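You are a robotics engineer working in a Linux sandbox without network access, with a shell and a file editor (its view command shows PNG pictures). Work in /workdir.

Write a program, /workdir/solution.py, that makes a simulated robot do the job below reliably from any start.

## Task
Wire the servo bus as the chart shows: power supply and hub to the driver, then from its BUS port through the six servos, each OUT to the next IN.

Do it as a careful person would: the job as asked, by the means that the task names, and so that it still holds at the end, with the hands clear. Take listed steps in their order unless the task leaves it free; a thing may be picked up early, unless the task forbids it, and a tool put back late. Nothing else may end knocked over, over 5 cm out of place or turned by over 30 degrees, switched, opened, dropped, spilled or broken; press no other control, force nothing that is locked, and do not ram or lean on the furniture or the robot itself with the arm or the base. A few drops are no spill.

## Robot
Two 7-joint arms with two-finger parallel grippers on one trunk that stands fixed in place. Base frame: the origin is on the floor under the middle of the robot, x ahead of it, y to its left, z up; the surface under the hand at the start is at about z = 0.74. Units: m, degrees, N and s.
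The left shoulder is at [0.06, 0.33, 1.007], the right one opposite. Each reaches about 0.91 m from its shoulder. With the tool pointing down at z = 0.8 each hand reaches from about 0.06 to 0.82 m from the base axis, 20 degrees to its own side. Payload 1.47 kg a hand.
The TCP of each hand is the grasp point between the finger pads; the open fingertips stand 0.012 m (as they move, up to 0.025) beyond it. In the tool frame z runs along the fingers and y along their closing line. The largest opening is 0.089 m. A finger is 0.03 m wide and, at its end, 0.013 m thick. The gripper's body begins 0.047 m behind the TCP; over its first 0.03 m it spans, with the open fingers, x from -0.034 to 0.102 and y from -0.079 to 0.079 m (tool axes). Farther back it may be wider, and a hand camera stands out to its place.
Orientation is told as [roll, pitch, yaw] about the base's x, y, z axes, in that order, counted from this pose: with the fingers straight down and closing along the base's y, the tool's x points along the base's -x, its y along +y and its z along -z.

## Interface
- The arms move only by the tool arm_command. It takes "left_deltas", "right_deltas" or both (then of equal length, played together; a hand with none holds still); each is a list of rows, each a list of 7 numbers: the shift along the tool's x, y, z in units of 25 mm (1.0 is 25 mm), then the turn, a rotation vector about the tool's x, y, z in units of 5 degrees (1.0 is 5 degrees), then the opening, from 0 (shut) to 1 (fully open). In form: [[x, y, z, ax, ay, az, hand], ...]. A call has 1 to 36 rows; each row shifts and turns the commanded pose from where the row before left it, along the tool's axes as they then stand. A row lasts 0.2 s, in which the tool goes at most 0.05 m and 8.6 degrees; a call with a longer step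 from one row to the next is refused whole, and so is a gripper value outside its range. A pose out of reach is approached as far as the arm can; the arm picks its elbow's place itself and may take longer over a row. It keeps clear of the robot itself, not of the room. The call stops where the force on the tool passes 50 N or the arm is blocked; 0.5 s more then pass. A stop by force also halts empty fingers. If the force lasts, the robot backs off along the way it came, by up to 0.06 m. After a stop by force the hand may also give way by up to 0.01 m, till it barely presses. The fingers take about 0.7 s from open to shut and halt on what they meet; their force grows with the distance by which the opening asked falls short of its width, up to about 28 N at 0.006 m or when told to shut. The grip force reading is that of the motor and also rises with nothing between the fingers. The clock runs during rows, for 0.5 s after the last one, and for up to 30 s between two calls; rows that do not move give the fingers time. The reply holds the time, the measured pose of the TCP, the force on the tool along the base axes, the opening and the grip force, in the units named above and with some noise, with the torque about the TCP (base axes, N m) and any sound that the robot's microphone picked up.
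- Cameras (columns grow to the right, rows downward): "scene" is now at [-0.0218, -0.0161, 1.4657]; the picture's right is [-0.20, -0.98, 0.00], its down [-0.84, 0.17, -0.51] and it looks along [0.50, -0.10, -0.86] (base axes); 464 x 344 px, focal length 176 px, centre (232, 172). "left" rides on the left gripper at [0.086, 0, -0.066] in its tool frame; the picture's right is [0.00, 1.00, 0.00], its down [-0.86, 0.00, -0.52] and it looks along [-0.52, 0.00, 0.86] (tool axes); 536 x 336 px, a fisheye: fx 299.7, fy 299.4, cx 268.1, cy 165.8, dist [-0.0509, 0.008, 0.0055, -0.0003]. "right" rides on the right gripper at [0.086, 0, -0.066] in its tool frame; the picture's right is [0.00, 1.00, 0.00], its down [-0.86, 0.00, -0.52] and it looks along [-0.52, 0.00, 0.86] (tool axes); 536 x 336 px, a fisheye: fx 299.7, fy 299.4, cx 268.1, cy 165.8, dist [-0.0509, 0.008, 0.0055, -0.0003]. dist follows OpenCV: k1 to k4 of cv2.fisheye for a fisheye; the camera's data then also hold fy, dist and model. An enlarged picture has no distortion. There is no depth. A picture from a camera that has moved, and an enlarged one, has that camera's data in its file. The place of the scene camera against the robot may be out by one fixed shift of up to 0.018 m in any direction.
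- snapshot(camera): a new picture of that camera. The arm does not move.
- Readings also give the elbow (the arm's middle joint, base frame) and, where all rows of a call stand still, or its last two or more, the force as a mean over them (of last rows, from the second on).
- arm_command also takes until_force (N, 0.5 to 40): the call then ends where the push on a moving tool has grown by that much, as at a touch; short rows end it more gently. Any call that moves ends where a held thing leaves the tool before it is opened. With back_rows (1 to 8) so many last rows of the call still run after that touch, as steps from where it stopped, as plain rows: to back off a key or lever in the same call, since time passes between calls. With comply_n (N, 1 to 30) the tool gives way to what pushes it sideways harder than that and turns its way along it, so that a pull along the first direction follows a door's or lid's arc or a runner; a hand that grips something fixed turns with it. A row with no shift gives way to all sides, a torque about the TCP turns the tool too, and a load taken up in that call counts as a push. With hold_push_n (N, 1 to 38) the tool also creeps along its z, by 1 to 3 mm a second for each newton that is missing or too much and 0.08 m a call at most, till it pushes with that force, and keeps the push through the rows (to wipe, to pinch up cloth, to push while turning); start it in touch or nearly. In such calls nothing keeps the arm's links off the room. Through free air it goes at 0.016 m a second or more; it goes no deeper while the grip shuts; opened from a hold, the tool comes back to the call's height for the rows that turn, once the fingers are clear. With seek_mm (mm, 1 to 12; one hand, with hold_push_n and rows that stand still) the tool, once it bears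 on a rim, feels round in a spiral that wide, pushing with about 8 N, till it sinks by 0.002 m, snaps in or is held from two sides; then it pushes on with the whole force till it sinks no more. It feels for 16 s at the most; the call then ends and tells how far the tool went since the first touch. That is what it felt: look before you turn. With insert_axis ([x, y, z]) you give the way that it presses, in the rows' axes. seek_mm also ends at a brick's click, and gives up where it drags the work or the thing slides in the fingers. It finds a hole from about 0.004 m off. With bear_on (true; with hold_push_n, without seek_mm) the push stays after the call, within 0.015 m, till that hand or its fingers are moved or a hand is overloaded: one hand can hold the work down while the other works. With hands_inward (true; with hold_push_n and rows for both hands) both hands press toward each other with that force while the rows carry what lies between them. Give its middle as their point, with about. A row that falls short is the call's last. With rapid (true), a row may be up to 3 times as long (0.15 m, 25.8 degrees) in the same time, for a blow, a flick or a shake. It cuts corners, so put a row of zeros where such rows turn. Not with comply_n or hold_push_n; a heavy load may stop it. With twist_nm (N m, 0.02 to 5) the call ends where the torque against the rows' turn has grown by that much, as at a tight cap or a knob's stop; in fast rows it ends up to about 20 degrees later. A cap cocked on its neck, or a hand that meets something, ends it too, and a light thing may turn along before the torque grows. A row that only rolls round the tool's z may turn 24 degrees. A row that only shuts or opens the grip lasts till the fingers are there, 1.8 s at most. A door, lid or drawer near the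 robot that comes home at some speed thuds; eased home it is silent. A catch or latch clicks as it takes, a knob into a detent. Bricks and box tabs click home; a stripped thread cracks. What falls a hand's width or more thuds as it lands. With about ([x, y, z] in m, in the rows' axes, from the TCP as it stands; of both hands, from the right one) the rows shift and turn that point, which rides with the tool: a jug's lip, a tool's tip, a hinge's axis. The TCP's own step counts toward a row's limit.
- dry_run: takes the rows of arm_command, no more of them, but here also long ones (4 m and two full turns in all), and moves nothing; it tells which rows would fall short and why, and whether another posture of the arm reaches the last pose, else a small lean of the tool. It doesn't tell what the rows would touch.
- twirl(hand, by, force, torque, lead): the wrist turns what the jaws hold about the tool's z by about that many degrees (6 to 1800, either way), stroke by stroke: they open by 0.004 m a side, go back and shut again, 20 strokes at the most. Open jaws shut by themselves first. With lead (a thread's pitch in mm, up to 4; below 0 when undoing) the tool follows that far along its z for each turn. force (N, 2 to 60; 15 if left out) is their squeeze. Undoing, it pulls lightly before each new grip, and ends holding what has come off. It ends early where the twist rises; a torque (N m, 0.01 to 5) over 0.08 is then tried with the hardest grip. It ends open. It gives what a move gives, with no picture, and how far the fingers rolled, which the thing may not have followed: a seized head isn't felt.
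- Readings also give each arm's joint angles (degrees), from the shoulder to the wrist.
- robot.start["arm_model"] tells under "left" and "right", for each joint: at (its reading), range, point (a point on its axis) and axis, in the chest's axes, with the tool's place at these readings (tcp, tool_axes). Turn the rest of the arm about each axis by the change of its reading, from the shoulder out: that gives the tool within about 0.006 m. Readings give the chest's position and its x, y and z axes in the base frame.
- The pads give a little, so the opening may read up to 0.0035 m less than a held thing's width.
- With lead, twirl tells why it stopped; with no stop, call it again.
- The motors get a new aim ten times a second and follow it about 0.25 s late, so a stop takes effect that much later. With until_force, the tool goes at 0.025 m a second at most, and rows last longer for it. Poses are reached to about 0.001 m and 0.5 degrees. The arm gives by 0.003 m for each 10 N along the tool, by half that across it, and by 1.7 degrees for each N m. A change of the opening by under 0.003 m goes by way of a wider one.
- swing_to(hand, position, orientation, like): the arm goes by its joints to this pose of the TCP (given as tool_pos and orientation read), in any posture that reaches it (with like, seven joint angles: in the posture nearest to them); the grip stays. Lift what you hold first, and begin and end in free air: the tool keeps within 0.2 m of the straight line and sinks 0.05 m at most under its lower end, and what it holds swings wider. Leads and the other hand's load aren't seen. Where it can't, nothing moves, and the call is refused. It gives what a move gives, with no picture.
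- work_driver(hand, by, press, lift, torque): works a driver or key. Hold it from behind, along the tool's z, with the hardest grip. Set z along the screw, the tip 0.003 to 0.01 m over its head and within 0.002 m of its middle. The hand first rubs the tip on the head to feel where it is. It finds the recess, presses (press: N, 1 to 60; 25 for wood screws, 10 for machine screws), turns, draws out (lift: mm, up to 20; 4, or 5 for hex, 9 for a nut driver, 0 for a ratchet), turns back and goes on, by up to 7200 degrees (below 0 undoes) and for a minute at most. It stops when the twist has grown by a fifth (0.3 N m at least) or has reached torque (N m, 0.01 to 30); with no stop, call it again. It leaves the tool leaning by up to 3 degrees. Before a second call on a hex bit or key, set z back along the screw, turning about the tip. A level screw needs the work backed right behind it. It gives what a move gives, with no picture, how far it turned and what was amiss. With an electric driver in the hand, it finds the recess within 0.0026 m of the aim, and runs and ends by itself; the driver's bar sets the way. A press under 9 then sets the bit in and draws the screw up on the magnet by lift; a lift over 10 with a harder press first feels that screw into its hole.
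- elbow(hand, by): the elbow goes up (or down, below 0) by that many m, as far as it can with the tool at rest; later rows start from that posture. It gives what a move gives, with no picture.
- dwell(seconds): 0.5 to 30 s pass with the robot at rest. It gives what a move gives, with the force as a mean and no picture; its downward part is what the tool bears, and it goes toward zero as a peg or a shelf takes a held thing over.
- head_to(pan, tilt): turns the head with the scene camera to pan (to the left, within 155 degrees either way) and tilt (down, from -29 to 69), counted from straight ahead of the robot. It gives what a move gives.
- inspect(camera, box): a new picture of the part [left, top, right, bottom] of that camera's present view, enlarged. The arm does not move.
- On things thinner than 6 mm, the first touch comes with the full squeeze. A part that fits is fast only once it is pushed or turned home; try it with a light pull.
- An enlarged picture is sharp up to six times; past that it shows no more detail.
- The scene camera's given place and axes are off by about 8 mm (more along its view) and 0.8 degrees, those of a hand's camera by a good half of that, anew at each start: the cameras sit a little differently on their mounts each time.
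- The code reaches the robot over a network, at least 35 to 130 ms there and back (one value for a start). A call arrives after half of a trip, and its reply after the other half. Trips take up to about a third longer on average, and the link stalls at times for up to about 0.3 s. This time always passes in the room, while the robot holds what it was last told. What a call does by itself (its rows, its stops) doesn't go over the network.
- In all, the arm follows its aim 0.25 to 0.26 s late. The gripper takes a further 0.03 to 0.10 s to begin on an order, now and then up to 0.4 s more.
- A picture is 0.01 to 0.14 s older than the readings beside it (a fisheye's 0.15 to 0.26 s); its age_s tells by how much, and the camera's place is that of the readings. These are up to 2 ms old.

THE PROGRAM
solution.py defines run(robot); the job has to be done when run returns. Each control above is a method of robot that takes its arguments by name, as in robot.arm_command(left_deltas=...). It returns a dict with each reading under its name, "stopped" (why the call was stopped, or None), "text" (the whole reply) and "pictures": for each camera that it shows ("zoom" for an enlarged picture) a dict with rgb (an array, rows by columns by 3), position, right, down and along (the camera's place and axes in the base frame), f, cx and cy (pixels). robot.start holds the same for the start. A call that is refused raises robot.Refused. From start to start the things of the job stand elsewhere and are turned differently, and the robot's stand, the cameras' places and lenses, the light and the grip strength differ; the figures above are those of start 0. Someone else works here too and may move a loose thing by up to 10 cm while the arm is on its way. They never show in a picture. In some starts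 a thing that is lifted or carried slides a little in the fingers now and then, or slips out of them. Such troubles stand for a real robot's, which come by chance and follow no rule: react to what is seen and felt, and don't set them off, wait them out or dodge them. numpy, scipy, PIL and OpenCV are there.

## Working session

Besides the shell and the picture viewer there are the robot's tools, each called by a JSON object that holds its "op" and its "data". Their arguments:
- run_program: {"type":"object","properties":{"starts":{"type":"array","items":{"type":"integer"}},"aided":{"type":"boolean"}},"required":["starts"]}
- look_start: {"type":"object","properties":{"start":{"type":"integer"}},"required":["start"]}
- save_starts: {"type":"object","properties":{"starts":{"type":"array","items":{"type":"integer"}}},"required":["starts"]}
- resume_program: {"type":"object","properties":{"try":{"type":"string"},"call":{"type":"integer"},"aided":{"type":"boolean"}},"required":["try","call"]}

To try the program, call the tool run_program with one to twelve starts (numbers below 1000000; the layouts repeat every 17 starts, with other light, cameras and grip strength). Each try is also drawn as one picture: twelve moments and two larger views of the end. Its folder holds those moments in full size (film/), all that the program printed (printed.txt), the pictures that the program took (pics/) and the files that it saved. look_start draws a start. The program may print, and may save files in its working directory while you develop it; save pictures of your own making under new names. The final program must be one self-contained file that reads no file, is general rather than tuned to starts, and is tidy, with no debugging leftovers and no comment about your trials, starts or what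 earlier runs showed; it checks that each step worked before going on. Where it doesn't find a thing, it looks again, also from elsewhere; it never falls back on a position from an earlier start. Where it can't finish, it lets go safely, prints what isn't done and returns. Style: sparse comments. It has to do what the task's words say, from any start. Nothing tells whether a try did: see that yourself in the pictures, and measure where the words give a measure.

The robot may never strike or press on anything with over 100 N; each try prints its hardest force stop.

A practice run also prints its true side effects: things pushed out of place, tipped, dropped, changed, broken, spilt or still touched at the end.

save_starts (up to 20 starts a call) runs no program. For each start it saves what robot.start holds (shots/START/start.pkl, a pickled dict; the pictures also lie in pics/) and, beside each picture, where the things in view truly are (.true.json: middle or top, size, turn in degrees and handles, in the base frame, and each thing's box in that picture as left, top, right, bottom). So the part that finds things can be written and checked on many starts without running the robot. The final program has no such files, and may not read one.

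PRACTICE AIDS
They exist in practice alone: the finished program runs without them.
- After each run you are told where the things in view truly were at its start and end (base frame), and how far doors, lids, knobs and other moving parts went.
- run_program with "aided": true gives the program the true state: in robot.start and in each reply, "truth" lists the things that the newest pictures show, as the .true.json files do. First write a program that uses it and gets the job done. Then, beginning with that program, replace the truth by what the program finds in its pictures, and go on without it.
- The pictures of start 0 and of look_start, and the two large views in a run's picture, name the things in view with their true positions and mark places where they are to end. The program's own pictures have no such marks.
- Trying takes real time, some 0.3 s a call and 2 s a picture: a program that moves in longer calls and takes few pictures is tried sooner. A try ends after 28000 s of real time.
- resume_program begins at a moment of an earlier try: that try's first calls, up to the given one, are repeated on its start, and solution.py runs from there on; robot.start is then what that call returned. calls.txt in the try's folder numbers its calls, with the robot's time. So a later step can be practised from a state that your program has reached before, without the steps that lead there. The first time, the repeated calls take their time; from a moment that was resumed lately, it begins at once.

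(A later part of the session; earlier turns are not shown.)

```bash
cd /workdir && cat src/b_rail.py src/c_vision.py
```

```text
def log_colours(rgb):
    return np.log(rgb.astype(np.float32) + 3.0)


def find_driver(picture):
    """The rough place of the driver's USB port, from the driver's teal case."""
    r, g, b = np.moveaxis(log_colours(cv2.GaussianBlur(picture.rgb, (0, 0), 0.6)), -1, 0)
    teal = (g - r > 0.25) & (b - g < 0.25) & (b - g > -0.3) & (g > 3.8)
    teal = cv2.morphologyEx(teal.astype(np.uint8), cv2.MORPH_CLOSE, np.ones((3, 3), np.uint8))
    count, labels, stats, _ = cv2.connectedComponentsWithStats(teal)
    for k in 1 + np.argsort(-stats[1:, cv2.CC_STAT_AREA])[:3]:
        points = picture.at_height(np.argwhere(labels == k)[:, ::-1], TABLE_GUESS + 0.055)
        low, high = np.percentile(points, [2, 98], axis=0)
        middle = (low + high) / 2
        if 0.09 < high[1] - low[1] < 0.17 and 0.03 < high[0] - low[0] < 0.13 and 0.2 < middle[0] < 1.0:
            return np.array([middle[0] - 0.024, middle[1], TABLE_GUESS + PORT_HEIGHT])
    return None


def rim_template(kind, res):
    w, h = RIMS[kind]
    nz, ny = int((h / 2 + 0.0012) / res), int((w / 2 + 0.0012) / res)
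    z, y = np.mgrid[-nz:nz + 1, -ny:ny + 1] * res
    d = np.hypot(y, z) - w / 2 if kind == "power" else np.maximum(abs(y) - w / 2, abs(z) - h / 2)
    d = d / max(0.00036, 1.5 * res)
    return ((1 - d ** 2) * np.exp(-d ** 2 / 2)).astype(np.float32)


def rim_scores(picture, kind, middle, span, res):
    """How well a port's light rim fits round `middle`, in the plane of the devices' faces."""
    template = rim_template(kind, res)
    nz, ny = (int(span / res) + s // 2 for s in template.shape)
    z, y = np.mgrid[-nz:nz + 1, -ny:ny + 1] * res
    patch, seen = picture.sample(middle - np.stack([0 * y, y, z], -1))
    scores = cv2.matchTemplate(patch.min(2).astype(np.float32), template, cv2.TM_CCOEFF_NORMED)
    unseen = cv2.matchTemplate((~seen).astype(np.float32), np.ones_like(template), cv2.TM_CCORR) > 0.5
    scores[unseen] = 0
    return scores


def peak(scores, res):
    i, j = np.unravel_index(scores[1:-1, 1:-1].argmax(), (scores.shape[0] - 2, scores.shape[1] - 2))
    s = scores[i:i + 3, j:j + 3]
    di, dj = (np.clip((a - c) / min(2 * (a - 2 * b + c), -1e-9), -1, 1) for a, b, c in (s[:, 1], s[1]))
    return -res * np.array([0, j + 1 + dj - scores.shape[1] // 2, i + 1 + di - scores.shape[0] // 2]), float(s[1, 1])


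def find_rims(picture, places, span):
    """Pixels of the rims of a group of ports, sought within `span` of their expected places."""
    shift = np.zeros(3)
    if span > 0.004:
        view = unit(np.mean(list(places.values()), 0) - picture.position)
        tries = []
        for depth in np.arange(-span, span + 1e-6, span / 6):
            total = sum(rim_scores(picture, PORTS[n][0], p + depth * view, span, 3e-4) for n, p in places.items())
            offset, score = peak(total, 3e-4)
            tries.append((score, tuple(offset + depth * view)))
        shift, span = np.array(max(tries)[1]), 0.0015
    found = {}
    for name, place in places.items():
        offset, score = peak(rim_scores(picture, PORTS[name][0], place + shift, span, 1e-4), 1e-4)
        note("rim", name, (shift + offset) * 1000, score)  #dbg
        if score > 0.45:
            found[name] = picture.project(place + shift + offset)
    return found


class Rail:
    """The row of ports, fitted together with the seats of both hand cameras."""

    def __init__(self, rig, guess):
        self.rig, self.guess, self.origin, self.yaw = rig, guess, guess.copy(), 0.0
        self.slack = dict.fromkeys(PORTS, 0.0)
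        self.sightings, self.felt = [], None

    @property
    def table(self):
        return self.origin[2] - PORT_HEIGHT if self.felt is None else self.felt

    def clearance(self, p, R, width):
        """The gripper's distance from the devices, their name plates and the chart."""
        x, _, z = (p + hand_points(width) @ R.T - self.port_at(p[1])).T
        return float(min(np.maximum(front - x, z + PORT_HEIGHT - top).min() for front, top in RAIL_PROFILE))

    def port_at(self, y):
        return self.origin + (y - self.origin[1]) * np.array([-np.tan(self.yaw), 1, 0])

    def port(self, name):
        return self.origin + (PORTS[name][1] + self.slack[name]) * np.array([-np.sin(self.yaw), np.cos(self.yaw), 0])

    def group(self, name):
        device = name.rsplit(" ", 1)[0]
        return [n for n in PORTS if n.rsplit(" ", 1)[0] == device]

    def observe(self, hand, picture, names, span):
        found = find_rims(picture, {n: self.port(n) for n in names}, span)
        if len(found) < min(2, len(names)):
            return False
        self.sightings += [(hand, picture, n, pixel) for n, pixel in found.items()]
        self.fit()
        return True

    def fit(self):
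        names = sorted({s[2] for s in self.sightings})
        devices = sorted({n.rsplit(" ", 1)[0] for n in names} - {"driver"})

        def adopt(v):
            self.rig.mount = {"left": v[0:6] * 1e-3, "right": v[6:12] * 1e-3}
            self.origin, self.yaw = self.guess + v[12:15] * 1e-3, v[15] * 1e-3
            for device, slack in zip(devices, v[16:]):
                self.slack.update(dict.fromkeys([n for n in PORTS if n.startswith(device)], slack * 1e-3))

        def misses(v):
            adopt(v)
            out = [v / np.array([8, 5, 8, 8, 8, 8] * 2 + [20, 20, 5, 2] + [0.4] * len(devices))]
            if self.felt is not None:
                out[0] = np.r_[out[0], (self.origin[2] - PORT_HEIGHT - self.felt) / 0.0003]
            for hand, picture, name, pixel in self.sightings:
                out.append((picture.remounted(self.rig.mount[hand]).project(self.port(name)) - pixel) / picture.f * 2000)
            return np.concatenate(out)

        start = np.r_[self.rig.mount["left"], self.rig.mount["right"], self.origin - self.guess, self.yaw,
                      [self.slack[self.group(d + " ")[0]] for d in devices]] * 1e3
        result = least_squares(misses, start, loss="soft_l1", f_scale=3.0, max_nfev=40)
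        adopt(result.x)
        self.misfit = float(np.sqrt(np.mean(result.fun[len(start) + 1:] ** 2)))
        note("rail", self.origin * 1000, "yaw", np.degrees(self.yaw), "mounts", result.x[:12], "slack", result.x[16:], "misfit", self.misfit)  #dbg


def ramp(x, low, high):
    return np.clip((x - low) / (high - low), 0, 1).astype(np.float32)


def ring(x, width, height, radius):
    corners = [(1, 1), (-1, 1), (-1, -1), (1, -1)]
    return [[x, sy * (width / 2 - radius) + radius * np.cos(a), sz * (height / 2 - radius) + radius * np.sin(a)]
            for k, (sy, sz) in enumerate(corners) for a in np.radians(90 * k + np.array([0, 30, 60, 90]))]


def disc(x, radius):
    return ring(x, 2 * radius, 2 * radius, radius)


def plug_parts(kind):
    """Nose, body, strain relief and cable stub as convex point sets: x along the plug, from the body's middle."""
    (w, h, r), (length, *nose) = BODIES[kind], NOSES[kind]
    half, edge = BODY_LENGTH / 2, 0.5 * r
    body = [ring(s * (half - edge), w, h, r) + ring(s * half, w - 2 * edge, h - 2 * edge, r - edge) for s in (-1, 1)]
    return [np.array(ring(half, *nose) + ring(half + length, *nose)), np.vstack(body),
            np.array(disc(-half, 0.0041) + disc(-TAIL, 0.0026)), np.array(disc(-TAIL, 0.0018) + disc(-TAIL - 0.005, 0.0018))]


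PARTS = {kind: plug_parts(kind) for kind in BODIES}


class Plug:
    def __init__(self, kind, p, R, score=0.0, port=None):
        self.kind, self.p, self.R, self.score, self.port = kind, np.array(p, float), R, score, port
        self.mate, self.path, self.doubt = None, None, 0.0

    @property
    def yaw(self):
        return float(np.degrees(np.arctan2(self.R[1, 0], self.R[0, 0])))

    @property
    def tilt(self):
        return float(-np.degrees(np.arcsin(self.R[2, 0])))

    @property
    def tip(self):
        return self.point(BODY_LENGTH / 2 + NOSES[self.kind][0])

    def point(self, ahead):
        return self.p + ahead * self.R[:, 0]

    def outline(self, picture, spacing=0.0007):
        """Visible edge points in the plug's frame, their outward normals in the picture, and which lie on the silhouette."""
        parts, hulls, found = PARTS[self.kind], [], []
        for k, part in enumerate(parts):
            uv = picture.project(self.p + part @ self.R.T).astype(np.float32)
            order = cv2.convexHull(uv, returnPoints=False)[:, 0]
            hulls.append(uv[order])
            loop = np.r_[order, order[0]]
            edges = np.diff(uv[loop], axis=0)
            along = np.r_[0, np.cumsum(np.linalg.norm(edges, axis=1))]
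            at = np.arange(0, along[-1], spacing * picture.f / np.linalg.norm(self.p - picture.position))
            points = np.stack([np.interp(at, along, c) for c in part[loop].T], -1)
            normals = unit(edges[np.searchsorted(along, at, side="right") - 1, ::-1] * [1, -1])
            found += [(k, point, normal) for point, normal in zip(points, normals) if point[0] > -TAIL - 0.004]
        eye, keep = (picture.position - self.p) @ self.R[:, 0], []
        for (k, point, normal), (u, v) in zip(found, picture.project(self.p + np.array([f[1] for f in found]) @ self.R.T)):
            within = [j for j, hull in enumerate(hulls) if j != k and cv2.pointPolygonTest(hull, (float(u), float(v)), False) >= 0]
            if not any((eye < parts[min(j, k)][:, 0].min()) == (j > k) for j in within):
                keep.append((point, normal, not within and k < 3))
        return tuple(map(np.array, zip(*keep)))


def refine(picture, plug, spread, flanks=1.0):
    """Fits the plug's outline to the picture's edges.
    `spread`: likely errors along the line of sight, sideways and across both (m); of roll, tilt and yaw (deg)."""
    sight = unit(plug.p - picture.position)
    side = unit(plug.R[:, 1] - sight * (sight @ plug.R[:, 1]))
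    frame = np.c_[sight, side, np.cross(sight, side)]
    prior = np.r_[spread[:3], np.radians(spread[3:])]
    scale = picture.f / np.linalg.norm(plug.p - picture.position)
    colours = log_colours(picture.rgb)
    top = plug.p + np.array([[[x, y, 0.006] for x in np.linspace(-0.008, 0.008, 9)] for y in (-0.003, 0, 0.003)]) @ plug.R.T
    off = colours - np.median(picture.sample(top, colours)[0], axis=(0, 1))
    light = off.mean(2, keepdims=True)
    alike = np.exp(-(light[..., 0] / 0.7) ** 2 - ((off - light) ** 2).sum(2) / (0.45 if plug.kind == "usb" else 0.2) ** 2)
    layers = np.dstack([colours, alike]).astype(np.float32)
    reach = np.r_[prior[:3], prior[3:] * [0.007, 0.012, 0.015]]
    random = np.random.default_rng(0)
    tries = np.vstack([np.zeros(6), 1.2 * random.standard_normal((5000, 6))])

    def posed(v):
        return plug.p + (v[..., :3] * prior[:3]) @ frame.T, plug.R @ turn(v[..., 3:] * prior[3:])

    for blur, survivors in ((6e-4, 200), (5e-4, 150), (4e-4, 100), (3e-4, 60), (2.5e-4, 30), (2e-4, 15), (2e-4, 8), (2e-4, 8)):
        image = cv2.GaussianBlur(layers, (0, 0), max(0.7, 0.7 * blur * scale))
        points, normals, outer = Plug(plug.kind, *posed(tries[0])).outline(picture)
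        weights = np.where(abs(points[:, 1]) > BODIES[plug.kind][0] / 2 - 0.0004, flanks, 1.0)
        p, R = posed(tries)
        pixels = picture.project(p[:, None] + points @ R.transpose(0, 2, 1)).astype(np.float32)
        step = (max(1.0, blur * scale) * normals).astype(np.float32)
        jump = np.subtract(*(cv2.remap(image, pixels + s, None, cv2.INTER_LINEAR, borderMode=cv2.BORDER_REPLICATE) for s in (-step, step)))
        edge = np.linalg.norm(jump[..., :3], axis=-1)
        fits = (edge / (edge + 0.12) + 0.3 * outer * jump[..., 3]) @ weights / weights.sum()
        order = np.argsort(0.006 * (tries ** 2).sum(1) - fits)[:survivors]
        best = tries[order]
        noise = np.minimum(0.7 * blur / reach, 0.5) * random.standard_normal((1500, 6)) * random.uniform(0.2, 1.5, (1500, 1))
        tries = np.vstack([best, best[random.integers(0, survivors, 1500)] + noise])
    return Plug(plug.kind, *posed(best[0]), float(fits[order[0]]))


def colour_maps(colours):
    """How much each pixel looks like each kind's plug and cable, from its log colour against the table's."""
    r, g, b = np.moveaxis(colours, -1, 0)
    blue, red = ramp(b - r, 0.6, 1.1), ramp(r - g, 0.12, 0.38)
    white = ramp(b - r, 0.06, 0.24) * ramp(g, -0.4, -0.15) * (1 - blue)
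    black = ramp(-g, 0.35, 0.7) * ramp(b - r, -0.15, 0.1) * (1 - blue) * (1 - red)
    return {"servo": (white, red), "usb": (blue, ramp(b - r, 0.45, 0.85)), "power": (black, np.minimum(1.4 * black, 1))}


class Board:
    """A picture laid flat on the table in front of the rail."""

    def __init__(self, picture, rail, low, high, res, hidden=()):
        self.picture, self.table, self.z, self.res = picture, rail.table, rail.table + 0.006, res
        self.low = np.array(low[:2], float)
        x, y = np.mgrid[low[0]:high[0]:res, low[1]:high[1]:res]
        self.grid = np.stack([x, y, np.full_like(x, self.z)], -1)
        cover = np.zeros(picture.rgb.shape[:2], np.uint8)
        for points in hidden:
            cv2.fillConvexPoly(cover, cv2.convexHull(picture.project(points).astype(np.int32)), 255)
        self.rgb, seen = picture.sample(self.grid)
        self.seen = seen & (picture.sample(self.grid, cover)[0] == 0)
        colours = log_colours(self.rgb)
        table = self.seen & (x < rail.origin[0] - 0.005)
        warm = table & (colours[..., 0] - colours[..., 2] > 0.15)
        colours -= np.median(colours[warm if warm.sum() > 50 else table | ~table.any()], axis=0)
        wood = (table & (np.ptp(colours, axis=2) < 0.12) & (colours[..., 1] > -0.7)).astype(np.float32)
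        shade, share = (cv2.blur(m, (int(0.03 / res),) * 2) for m in (colours[..., 1] * wood, wood))
        self.maps = colour_maps(colours - (shade / (share + 0.02))[..., None])
        self.on_table = self.seen & (x < rail.origin[0] + 0.003)
        self.clutter = np.max([m for pair in self.maps.values() for m in pair], axis=0)

    def cells(self, xy):
        return (np.asarray(xy)[..., :2] - self.low) / self.res

    def read(self, image, xy, outside=0.0):
        cells = np.moveaxis(self.cells(xy), -1, 0)
        return map_coordinates(image, cells, order=1, cval=outside, prefilter=False)

    def flatten(self, points):
        rays = points - self.picture.position
        return points + rays * (self.z - points[..., 2:]) / rays[..., 2:]

    def stencils(self, plug, size):
        """Weights for the plug's shape and for the stub of cable behind it."""
        def draw(points):
            cells = (self.flatten(plug.p + points @ plug.R.T) - plug.p)[:, 1::-1] / self.res + size
            image = np.zeros((2 * size + 1,) * 2, np.uint8)
            return cv2.fillConvexPoly(image, cv2.convexHull((cells * 16).astype(np.int32)), 1, shift=4)

        def grown(image, by):
            return cv2.dilate(image, cv2.getStructuringElement(cv2.MORPH_ELLIPSE, (2 * round(by / self.res) + 1,) * 2))

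        nose, body, cone = map(draw, PARTS[plug.kind][:3])
        stub = draw(np.array(disc(-TAIL - 0.001, 0.001) + disc(-TAIL - 0.011, 0.001)))
        inside = (body | cone | nose if plug.kind == "servo" else body | cone).astype(np.float32)
        border = (grown(body | cone | nose, 0.003) > (body | cone | nose | grown(stub, 0.002))).astype(np.float32)
        return inside / inside.sum() - border / border.sum(), stub.astype(np.float32) / int(stub.sum())

    def match(self, kind, near, span, yaws):
        """The best flat-lying plug within `span` of a place."""
        size, span = int(0.036 / self.res), int(span / self.res)
        middle = np.round(self.cells(near))
        patches = [cv2.getRectSubPix(m * self.seen, (2 * (size + span) + 1,) * 2, (float(middle[1]), float(middle[0])))
                   for m in self.maps[kind]]
        centre, best = np.r_[self.low + middle * self.res, self.table + BODIES[kind][1] / 2], None
        for yaw in yaws:
            plug = Plug(kind, centre, euler(0, 0, yaw))
            shape, stub = (cv2.matchTemplate(p, s, cv2.TM_CCORR) for p, s in zip(patches, self.stencils(plug, size)))
            scores = 0.8 * shape + 0.2 * stub
            cell = np.unravel_index(scores.argmax(), scores.shape)
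            if best is None or scores[cell] > best.score:
                best = Plug(kind, centre + np.r_[np.array(cell) - span, 0] * self.res, plug.R, float(scores[cell]))
        return best

    def plugs(self, kind, seated=()):
        blobs = cv2.GaussianBlur(self.maps[kind][0] * self.on_table, (0, 0), 0.004 / self.res)
        blobs -= cv2.GaussianBlur(self.maps[kind][0] * self.on_table, (0, 0), 0.02 / self.res)
        tops = (blobs > 0.3) & (blobs >= cv2.dilate(blobs, np.ones((int(0.012 / self.res),) * 2))) & self.on_table
        found = []
        for cell in sorted(map(tuple, np.argwhere(tops)), key=lambda c: -blobs[c])[:40]:
            plug = self.match(kind, self.grid[cell], 0.009, range(0, 360, 12))
            found.append(self.match(kind, plug.p, 0.003, plug.yaw + np.arange(-8, 9, 2)))
        taken, plugs = [self.flatten(s.point(-0.004)) for s in seated], []
        for plug in sorted(found, key=lambda f: -f.score):
            if plug.score > 0.5 and all(np.linalg.norm((plug.p - t)[:2]) > 0.0125 for t in taken):
                plugs.append(plug)
                taken.append(plug.p)
        return plugs

    def trace(self, plugs, start):
        """Follows the cable from one plug; gives cost and path for each plug that it can end in."""
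        ds, bends = 0.004, np.radians([-36, -25, -16, -9, -4, 0, 4, 9, 16, 25, 36])
        cable = self.maps[start.kind][1]
        miss = np.where(self.seen, np.minimum(1 - 1.2 * cv2.GaussianBlur(cable, (0, 0), 0.0007 / self.res), 1 - 0.6 * self.clutter).clip(0), 0.4)
        tails = np.array([self.flatten(p.point(-TAIL))[:2] for p in plugs])
        heads = unit(np.array([self.flatten(p.point(0))[:2] for p in plugs]) - tails)
        me = plugs.index(start)
        paths, cost, bend = tails[me][None, None], np.zeros(1), np.zeros(1)
        angle, ends = np.array([np.arctan2(-heads[me, 1], -heads[me, 0])]), {}
        for step in range(int((CABLES[start.kind] + 0.06) / ds)):
            angles = angle[:, None] + bends
            strides = ds * np.stack([np.cos(angles), np.sin(angles)], -1)
            places = paths[:, None, -1] + strides
            costs = (cost[:, None] + self.read(miss, places, 0.4) + 0.5 * self.read(miss, places - strides / 2, 0.4)
                     + (bends / 0.7) ** 2 + ((bends - bend[:, None]) / 0.5) ** 2).ravel()
            order = np.argsort(costs)
            keys = np.c_[places.reshape(-1, 2) / 0.0012, angles.ravel() / 0.12].round().astype(np.int64) @ [1 << 40, 1 << 20, 1]
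            order = order[np.sort(np.unique(keys[order], return_index=True)[1])][:500]
            parent = order // len(bends)
            paths = np.concatenate([paths[parent], places.reshape(-1, 1, 2)[order]], 1)
            cost, angle, bend = costs[order], angles.ravel()[order], bends[order % len(bends)]
            gaps = np.linalg.norm(paths[:, None, -1] - tails, axis=-1)
            askew = 1 - np.stack([np.cos(angle), np.sin(angle)], -1) @ heads.T
            length = (step + 1) * ds
            totals = cost[:, None] + (gaps / 0.003) ** 2 + 8 * askew + ((length - CABLES[start.kind]) / 0.014) ** 2
            for k in np.flatnonzero(gaps.min(0) < 0.007):
                i = totals[:, k].argmin()
                if k != me and totals[i, k] < ends.get(plugs[k], (np.inf,))[0]:
                    ends[plugs[k]] = (float(totals[i, k]), paths[i])
        return ends

    def pair(self, plugs):
        """Sets each plug's mate and path, and as doubt how nearly another pairing fits as well."""
        ends = {p: self.trace(plugs, p) for p in plugs}
        alone = 14.0

        def link(a, b):
            return min(ends[a].get(b, (np.inf,))[0], ends[b].get(a, (np.inf,))[0])

        def pairings(rest):
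            if not rest:
                return [(0.0, ())]
            a, options = rest[0], [(alone + c, pairs) for c, pairs in solved(rest[1:])]
            for b in rest[1:]:
                if link(a, b) < 2 * alone:
                    options += [(link(a, b) + c, pairs + ((a, b),)) for c, pairs in solved(tuple(p for p in rest[1:] if p is not b))]
            return sorted(options, key=lambda o: o[0])[:30]

        solved = functools.lru_cache(None)(pairings)
        options = solved(tuple(plugs))
        for a, b in options[0][1]:
            margin = min([c for c, pairs in options if (a, b) not in pairs], default=np.inf) - options[0][0]
            path = ends[a][b][1] if ends[a].get(b, (np.inf,))[0] == link(a, b) else ends[b][a][1][::-1]
            a.mate, a.path, b.mate, b.path = b, path, a, path[::-1]
            a.doubt = b.doubt = float(np.exp(-margin / 2))
            note("pair", a.port or a.p[:2] * 1000, a.yaw, b.port or b.p[:2] * 1000, b.yaw, "cost", link(a, b), "len", len(path) * 4 - 4, "margin", margin)  #dbg
```

```bash
cd /workdir && cat src/e_job.py src/dev.py
```

```text
HOVER = 0.10
STAND_OFF = 0.010
CARRY_RISE = 0.02


def grasp_pose(plug, pitch, tips):
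    """The tool's pose round a plug, with the pads just behind the body's front and their lowest corner at height `tips`."""
    s, c = np.sin(np.radians(-pitch)), np.cos(np.radians(pitch))
    heading = euler(0, 0, plug.yaw)
    p = plug.p + heading[:, 0] * (0.008 - FINGER_REACH * s - 0.015 * c)
    p[2] = tips + FINGER_REACH * c + 0.015 * abs(s)
    return p, tool_axes(0, pitch, plug.yaw)


class Hold:
    """How a plug sits in the tool frame."""

    def __init__(self, plug, pose):
        self.kind, self.p, self.R = plug.kind, pose[1].T @ (plug.p - pose[0]), pose[1].T @ plug.R

    def plug(self, pose):
        return Plug(self.kind, pose[0] + pose[1] @ self.p, pose[1] @ self.R)

    def pose(self, tip, yaw=0.0):
        """The tool's pose that puts the level plug's tip there."""
        pitch = np.clip(-Plug(self.kind, self.p, DOWN @ self.R).tilt, -30, 3)
        R = tool_axes(0, pitch, yaw)
        return tip - self.plug((np.zeros(3), R)).tip, R


class Job:
    def __init__(self, robot):
        self.rig, self.rail, self.active = Rig(robot), None, None
        self.seated, self.done = set(), []

    # Moving about

    def rest(self, hand, wound=1):
        return np.array([0.36, 0.40 * SIDE[hand], 1.10]), tool_axes(yaw=10 * wound * SIDE[hand])

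    def wound(self, hand):
        return 1 if self.rig.state[hand + "_joint angles"][6] < 0 else -1

    def route(self, hand, p, R):
        """Up, across and down."""
        (here, axes), level = self.rig.aim[hand], self.rail.table + HOVER
        stops = [(np.r_[here[:2], level], axes)] if here[2] < level - 0.002 else []
        return stops + ([(np.r_[p[:2], level], R)] if p[2] < level - 0.002 else []) + [(p, R)]

    def park(self, hand):
        joint = self.rig.state[hand + "_joint angles"][6]
        yaw = self.rig.state[hand + "_orientation"][2]
        wound = self.wound(hand) if abs(joint) > 90 or abs(yaw) < 30 else np.sign(yaw * SIDE[hand])
        self.rig.follow({hand: self.route(hand, *self.rest(hand, wound))})
        if self.active == hand:
            self.active = None

    def use(self, hand):
        if self.active not in (None, hand):
            self.park(self.active)
        self.active = hand

    def rewind(self, hand, wound):
        self.park(hand)
        self.active = hand
        p, _ = self.rest(hand)
        try:
            self.rig.call("swing_to", hand=hand, position=p.tolist(), orientation=[0, 0, 10 * wound * SIDE[hand]], like=POSTURES[wound])
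        except self.rig.robot.Refused:
            return
        self.rig.aim[hand] = self.rig.pose(hand)
        note("rewound", hand, wound, self.rig.state[hand + "_joint angles"])  #dbg

    def ready(self, hand, stops, rewind):
        """Whether the hand can go through these poses, if need be from another posture."""
        self.use(hand)
        if self.rig.reaches(hand, self.route(hand, *stops[0]) + stops[1:]):
            return True
        if not rewind:
            return False
        outward = SIDE[hand] * np.degrees(np.arctan2(-stops[0][1][1, 0], -stops[0][1][0, 0]))
        for wound in (-1,) if outward < -50 else (1,) if outward > 40 else (-self.wound(hand), self.wound(hand)):
            self.rewind(hand, wound)
            if self.ready(hand, stops, False):
                return True
        return False

    def go(self, hand, p, R, **options):
        return self.rig.follow({hand: self.route(hand, p, R)}, **options)

    def hands_for(self, y):
        first = self.active if self.active and SIDE[self.active] * y > -0.04 else "left" if y > 0 else "right"
        return sorted(HANDS, key=lambda h: h != first)

    # Finding the rail

    def find_rail(self):
        rig = self.rig
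        rig.width = dict.fromkeys(HANDS, FULL_OPEN)
        rig.follow({h: [self.rest(h, self.wound(h))] for h in HANDS})
        for head in (None, (0, 50), (25, 50), (-25, 50), (0, 35), (0, 65)):
            if head:
                rig.call("head_to", pan=head[0], tilt=head[1])
            guess = find_driver(rig.snapshot("scene"))
            if guess is not None:
                self.rail = Rail(rig, guess)
                if self.calibrate("left", "driver USB", 95):
                    break
                self.park("left")
        else:
            raise Trouble("the driver was not found")
        self.feel_table("left")
        name = min((n for n in PORTS if n.startswith("servo")), key=lambda n: abs(self.rail.port(n)[1] + 0.2))
        if not (self.calibrate("right", name, 60) or self.calibrate("right", name, 80)):
            raise Trouble("the servos' ports were not found")

    def calibrate(self, hand, name, half):
        """Looks at one device's ports from several sides."""
        rig, rail, seen = self.rig, self.rail, 0
        views = [(-20, 0, -0.08, 0.10, 0.028), (-35, 25, -0.07, 0.08, 0.018), (-30, -20, -0.07, 0.08, 0.012),
                 (-3, -15, -0.055, 0.09, 0.012), (-8, 30, -0.06, 0.09, 0.008), (-20, 0, -0.055, 0.04, 0.005)]
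        for pitch, yaw, x, z, span in views:
            names = rail.group(name)
            target = np.mean([rail.port(n) for n in names], 0)
            poses = [(target - R @ [x, 0, z], R) for R in (tool_axes(0, pitch, k * yaw * SIDE[hand]) for k in (1, 0.5, 0, -0.6))]
            self.use(hand)
            pose = next((pose for pose in poses if rig.reaches(hand, [pose])), None)
            if pose is None and not seen and self.ready(hand, poses[:1], True):
                pose = poses[0]
            if pose and rig.move(hand, *pose, settle=5):
                seen += rail.observe(hand, rig.zoom(hand, target, half), names, span if seen else 0.028)
        return seen >= 4

    def feel_table(self, hand):
        rig, rail = self.rig, self.rail
        board = self.overview(rail.port("hub USB")[1], hand)
        room = cv2.distanceTransform(((board.clutter < 0.5) & board.on_table).astype(np.uint8), cv2.DIST_L2, 3) * board.res
        score = np.minimum(room, 0.05) - 0.1 * np.linalg.norm((board.grid - rail.port("hub USB") + 0.12 * AHEAD)[..., :2], axis=-1)
        score[board.grid[..., 0] > rail.origin[0] - 0.07] = -1
        spot = board.grid[np.unravel_index(score.argmax(), score.shape)]
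        rig.width[hand] = 0.015
        above = (np.r_[spot[:2], rail.table + FINGER_REACH + 0.012], tool_axes())
        if self.ready(hand, [above], True) and self.go(hand, *above, settle=4):
            if not rig.shift(hand, -0.02 * UP, step=0.001, until_force=3):
                level = rig.pose(hand)[0][2] - FINGER_REACH + 0.0001 * max(rig.force(hand)[2], 0)
                note("table", level, rail.table)  #dbg
                if abs(level - rail.table) < 0.0035:
                    rail.felt = level
                    rail.fit()

    # Looking at the leads

    def overview(self, y, hand=None, back=0.0):
        rig, rail = self.rig, self.rail
        for hand in [hand] if hand else self.hands_for(y):
            rig.width[hand] = FULL_OPEN
            for pitch, aside in ((16, 0), (12, 0), (8, 0.02), (4, 0.04), (0, 0.07), (-4, 0.1)):
                R = tool_axes(0, pitch, 0)
                eye = np.array([rail.origin[0] - 0.18 - back - 0.004 * (16 - pitch), y + aside * SIDE[hand], rail.table + 0.33])
                p = eye - R @ rig.lens[hand][1]
                if rig.stretch(hand, p, R) < FULL_STRETCH:
                    break
            if self.ready(hand, [(p, R)], True) and self.go(hand, p, R, settle=3):
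                face = rail.origin[0]
                return Board(rig.snapshot(hand), rail, [face - 0.33, y - 0.27], [face + 0.03, y + 0.27], 0.001, rig.fingers(hand))
        raise Trouble("no hand gets a view of the leads")

    def in_port(self, name):
        return Plug(PORTS[name][0], self.rail.port(name) - AHEAD * BODY_LENGTH / 2, np.eye(3), 1.0, name)

    def leads(self, board, link):
        """The loose plugs of the link's kind and those in its ports, paired by their cables."""
        kind = PORTS[link[0]][0]
        loose = board.plugs(kind, [self.in_port(n) for n in self.seated])
        fixed = [self.in_port(n) for n in link if n in self.seated]
        if kind != "servo":
            loose = loose[:2 - len(fixed)]
        board.pair(fixed + loose)
        debug_board(board, fixed + loose)  #dbg
        return fixed, loose

    def choose(self, link):
        """The next plug for this link, and its port."""
        middle = np.mean([self.rail.port(n)[1] for n in link])
        for aside, back in ((0, 0), (-0.15, 0.05), (0.2, 0.05), (-0.4, 0.05), (0.45, 0.05)):
            board = self.overview(middle + aside, back=back)
            fixed, loose = self.leads(board, link)
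            if fixed:
                mate = fixed[0].mate or (loose[0] if loose and fixed[0].kind != "servo" else None)
                if mate:
                    return mate, next(n for n in link if n not in self.seated)
                continue
            options = []
            for plug in loose:
                if plug.mate:
                    steps = np.diff(plug.path, axis=0)
                    winding = np.unwrap(np.arctan2(steps[:, 1], steps[:, 0]))
                    port = link[0] if winding[-1] > winding[0] else link[1]
                    lead_y = (plug.p[1] + plug.mate.p[1]) / 2
                    trailing = (port == link[0]) == (lead_y > middle + 0.02)
                    options.append((-lead_y + 0.02 * trailing + 0.1 * plug.doubt, plug, port))
                else:
                    options.append((0.3 - plug.p[1], plug, link[0]))
            if options:
                return min(options, key=lambda o: o[0])[1:]
        raise Trouble(f"no lead was found for {link[0]} to {link[1]}")

    # Handling a plug

    def carry_route(self, start, hold, name):
        lifted = start[0] + UP * (PORT_HEIGHT - 0.006 + CARRY_RISE)
        p, R = hold.pose(self.rail.port(name) - STAND_OFF * AHEAD)
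        return [(lifted, start[1]), (p + CARRY_RISE * UP, R), (p, R)]

    def plan(self, plug, name):
        """A hand and a pitch with which the plug can be taken and put into the port."""
        rig, rail, options = self.rig, self.rail, []
        for hand in self.hands_for((plug.p[1] + 2 * rail.port(name)[1]) / 3):
            for pitch in (0, -4, -8, -12, -16):
                p, R = grasp_pose(plug, pitch, rail.table + 0.002)
                hold = Hold(plug, (p, R))
                stops = [(np.r_[p[:2], rail.table + HOVER], R), (p, R), *self.carry_route((p, R), hold, name),
                         hold.pose(rail.port(name) + 0.012 * AHEAD)]
                if max(rig.stretch(hand, *s) for s in stops) < FULL_STRETCH and rail.clearance(p, R, 0.022) > 0.001:
                    options.append((hand, pitch, stops))
                    break
        options.sort(key=lambda o: o[1] < -8)
        for rewind in (False, True):
            for hand, pitch, stops in options:
                if self.ready(hand, stops, rewind):
                    return hand, pitch
        return None

    def close_look(self, hand, plug):
        rig = self.rig
        picture = rig.zoom(hand, plug.p, 75)
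        board = Board(picture, self.rail, plug.p - 0.055, plug.p + 0.055, 0.0004, rig.fingers(hand))
        found = board.match(plug.kind, plug.p, 0.01, plug.yaw + np.arange(-16, 17, 4))
        fitted = refine(picture, found, [0.0015, 0.001, 0.0015, 6, 6, 3])
        note("close", found.p * 1000, found.yaw, found.score, "fit", (fitted.p - found.p) * 1000, np.degrees(rotvec_of(found.R.T @ fitted.R)), fitted.score)  #dbg
        debug_fit(picture, fitted)  #dbg
        return (fitted, board) if found.score > 0.5 else (None, board)

    def finger_room(self, board, plug):
        """The opening and the height of the fingertips that keep clear of what lies round the plug."""
        width, heading = BODIES[plug.kind][0], euler(0, 0, plug.yaw)

        def crowding(near, far):
            x, y = np.mgrid[-0.023:0.009:0.001, near:far:0.0005]
            spots = np.stack([np.r_[x, x], np.r_[y, -y], 0 * np.r_[x, x]], -1) @ heading.T + plug.p
            return float(board.read(board.clutter * board.seen, spots).sum() * 0.5)

        edge = width / 2 + 0.002
        gaps = {gap: crowding(edge, width / 2 + gap + 0.009) for gap in (0.005, 0.0035, 0.0025)}
        note("crowding", list(gaps.values()))  #dbg
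        gap = next((g for g, area in gaps.items() if area < 8), None)
        return (width + 2 * gap, 0.002) if gap else (width + 0.007, 0.0048)

    def take(self, hand, plug, pitch):
        """Looks at the plug from close by and grips it. Returns how it sits in the hand."""
        rig, rail = self.rig, self.rail
        rig.width[hand] = 0.026
        p, R = grasp_pose(plug, pitch, rail.table)
        if not self.go(hand, np.r_[p[:2], rail.table + HOVER], R, settle=3):
            return None
        plug, board = self.close_look(hand, plug)
        if plug is None:
            return None
        rig.width[hand], tips = self.finger_room(board, plug)
        p, R = grasp_pose(plug, pitch + (max(plug.tilt, -12) if plug.tilt < -5 else 0), rail.table + tips)
        rig.follow({hand: [(np.r_[p[:2], rail.table + HOVER - 0.01], R), (p + 0.04 * UP, R)]}, settle=0)
        rig.move(hand, p, R, step=0.005, until_force=6)
        if rig.pose(hand)[0][2] - p[2] + tips > 0.0075:
            return None
        if rig.state["stopped"]:
            rig.shift(hand, 0.001 * UP)
        rig.grip(hand, 0.0)
        if not self.holding(hand, plug.kind):
            rig.grip(hand, min(rig.opening(hand) + 0.006, 0.03))
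            return None
        p, R = rig.pose(hand)
        level = Plug(plug.kind, plug.p - R[:, 1] * (R[:, 1] @ (plug.p - p)), euler(0, plug.tilt, rig.state[hand + "_orientation"][2]))
        return Hold(level, (p, R))

    def holding(self, hand, kind):
        return -0.0025 < self.rig.opening(hand) - BODIES[kind][0] < 0.0015

    def check_hold(self, hand, hold):
        rig = self.rig
        expected = hold.plug(rig.pose(hand))
        picture = rig.zoom(hand, expected.point(0.005), 55)
        plug = refine(picture, expected, [0.001, 0.001, 0.003, 0.5, 7, 0.5], flanks=0.0)
        new = Hold(plug, rig.pose(hand))
        note("hold", hold.p * 1000, "->", new.p * 1000, "tilt", expected.tilt, plug.tilt, plug.score)  #dbg
        debug_fit(picture, plug)  #dbg
        return new, plug.score, picture

    def insert(self, hand, hold, name):
        rig, rail = self.rig, self.rail
        nose = NOSES[hold.kind][0]
        if not rig.follow({hand: self.carry_route(rig.aim[hand], hold, name)}, step=0.025, settle=3):
            return False
        for attempt in range(3):
            if not self.holding(hand, hold.kind):
                return False
            hold, score, picture = self.check_hold(hand, hold)
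            if score < 0.55:
                return False
            offset, sure = peak(rim_scores(picture, hold.kind, rail.port(name), 0.0035, 1e-4), 1e-4)
            note("rim", offset * 1000, sure)  #dbg
            port = rail.port(name) + (offset if sure > 0.45 else 0)
            lag = 0.5 * (rig.aim[hand][0] - rig.pose(hand)[0])
            p, R = hold.pose(port - 0.004 * AHEAD)
            rig.move(hand, p + lag, R, step=0.004, settle=1)
            since = len(rig.sounds)
            rig.shift(hand, (nose + 0.004 + 0.007) * AHEAD, step=0.002, until_force=15)
            depth = hold.plug(rig.pose(hand)).tip - port
            note("pushed", depth * 1000, "of", nose * 1000)  #dbg
            if not rig.heard("snap", since) and attempt:
                rig.call("arm_command", **{hand + "_deltas": [[0.0] * 7] * 3}, hold_push_n=15, seek_mm=5,
                         insert_axis=(rig.pose(hand)[1].T @ AHEAD).tolist())
                rig.aim[hand] = rig.pose(hand)
                note("sought", (hold.plug(rig.pose(hand)).tip - port) * 1000, rig.state["stopped"])  #dbg
            if rig.heard("snap", since):
                return True
            rig.follow({hand: [(rig.aim[hand][0] - (max(depth[0], 0) + 0.004) * AHEAD, rig.aim[hand][1]),
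                               hold.pose(port - STAND_OFF * AHEAD)]}, step=0.005)
        return False

    def let_go(self, hand):
        rig = self.rig
        push = rig.force(hand)
        if np.linalg.norm(push) > 3:
            rig.shift(hand, push * [0.00015, 0.00015, 0.0003], settle=1)
        rig.grip(hand, rig.opening(hand) + 0.004)
        rig.shift(hand, 0.03 * UP - 0.001 * AHEAD, step=0.01, settle=0)

    def put_down(self, hand, hold):
        rig, rail = self.rig, self.rail
        if rig.opening(hand) > 0.006:
            p, R = rig.aim[hand]
            p = np.r_[min(p[0], rail.origin[0] - 0.08), p[1:]]
            rig.move(hand, p, step=0.02, settle=0)
            rig.move(hand, np.r_[p[:2], rail.table + FINGER_REACH + 0.003], step=0.005, until_force=4)
        self.let_go(hand)

    def plug_in(self, plug, name):
        note("=== plug", plug.p * 1000, plug.yaw, "->", name)  #dbg
        plan = self.plan(plug, name)
        if plan is None:
            raise Trouble(f"the plug for {name} is out of reach")
        hand, pitch = plan
        hold = self.take(hand, plug, pitch)
        if hold is None:
            note("FAIL take")  #dbg
            return False
        if self.insert(hand, hold, name):
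            self.seated.add(name)
            self.let_go(hand)
            return True
        note("FAIL insert")  #dbg
        self.put_down(hand, hold)
        return False

    def wire(self, link):
        for _ in range(8):
            if all(n in self.seated for n in link):
                break
            self.plug_in(*self.choose(link))
        if not all(n in self.seated for n in link):
            raise Trouble(f"{link[0]} to {link[1]} could not be plugged in")
        self.done.append(link)


def run(robot):
    job = Job(robot)
    try:
        job.find_rail()
        for link in LINKS:
            job.wire(link)
        for y in (0.08, -0.15, -0.38): job.leads(job.overview(job.rail.origin[1] + y), LINKS[-1])  #dbg
    except Trouble as trouble:
        print(f"Stopped: {trouble}.")
    for hand in HANDS:
        job.park(hand)
    for link in LINKS:
        if link not in job.done:
            print(f"Not wired: {link[0]} to {link[1]}.")


import pickle as _pickle, time as _time, traceback as _tb
_T0 = [_time.time()]
_ROB = [None]
def note(*a):
    def f(x):
        if isinstance(x, (float, np.floating)): return f"{x:.4g}"
        if isinstance(x, (np.ndarray, list, tuple)): return "[" + " ".join(f(y) for y in x) + "]"
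        return str(x)
    r = _ROB[0]
    print(f"#{r.n if r else 0}/p{r.np if r else 0} {_time.time() - _T0[0]:.0f}s", *[f(x) for x in a], flush=True)
def draw_board(B,plugs,scale=1):
    im=np.ascontiguousarray(B.rgb[...,::-1]).copy(); im[~B.seen]//=3
    im=cv2.resize(im,None,fx=scale,fy=scale,interpolation=cv2.INTER_CUBIC)
    P=lambda xy:((B.cells(xy)[...,::-1]+0.5)*scale*16).astype(np.int32)
    for p in plugs:
        pts=np.array([[.011,.0065,0],[.02,0,0],[.011,-.0065,0],[-.011,-.0065,0],[-.011,.0065,0]])
        cv2.polylines(im,[P(B.flatten(p.p+pts@p.R.T))],True,(0,255,0) if p.mate else (255,0,255),1,cv2.LINE_AA,4)
        if p.path is not None: cv2.polylines(im,[P(p.path)],False,(255,255,0),1,cv2.LINE_AA,4)
    im=im[::-1,::-1].copy()
    for p in plugs:
        u,v=np.array(im.shape[1::-1])-P(B.flatten(p.p))//16
        cv2.putText(im,f"{p.score*100:.0f}",(int(u)+8,int(v)),0,0.35,(0,0,0),1,cv2.LINE_AA)
    return im
def draw_fit(pic,plug,im=None,col=(0,255,0)):
    im=np.ascontiguousarray(pic.rgb[...,::-1]).copy() if im is None else im
    pts,n,_=plug.outline(pic); uv=pic.project(plug.p+pts@plug.R.T)
    for (u,v),k in zip(uv,n): cv2.circle(im,(int(u*16),int(v*16)),20,col,-1,cv2.LINE_AA,4)
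    return im
def _save(tag, im):
    r = _ROB[0]; cv2.imwrite(f"d{r.n if r else 0:04d}_{tag}.jpg", im, [cv2.IMWRITE_JPEG_QUALITY, 90])
def debug_board(board, plugs): _save("board", draw_board(board, plugs))
def debug_fit(picture, plug): _save("fit", draw_fit(picture, plug)[::-1, ::-1])
class _Recorder:
    def __init__(self, robot):
        self._r, self.start, self.Refused, self.log, self.n, self.np = robot, robot.start, robot.Refused, [], 0, 0
        self.log.append(("start", {}, robot.start))
    def __getattr__(self, name):
        def call(**kw):
            try:
                r = getattr(self._r, name)(**kw)
            except self.Refused as e:
                self.log.append((name, kw, {"refused": str(e)})); note("REFUSED", name, str(e)); raise
            self.n += 1
            s = dict(r); s["pictures"] = {}
            for c, p in r["pictures"].items():
                self.np += 1
                s["pictures"][c] = dict(p, rgb=cv2.imencode(".png", p["rgb"])[1])
            self.log.append((name, kw, s))
            return r
        return call
_run = run
def run(robot):
    rec = _Recorder(robot); _ROB[0] = rec; _T0[0] = _time.time()
    try:
        _run(rec)
    except Exception:
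        print("CRASH"); print(_tb.format_exc())
    finally:
        _pickle.dump(rec.log, open("log.pkl", "wb"))
        print(" " * 3000)
```

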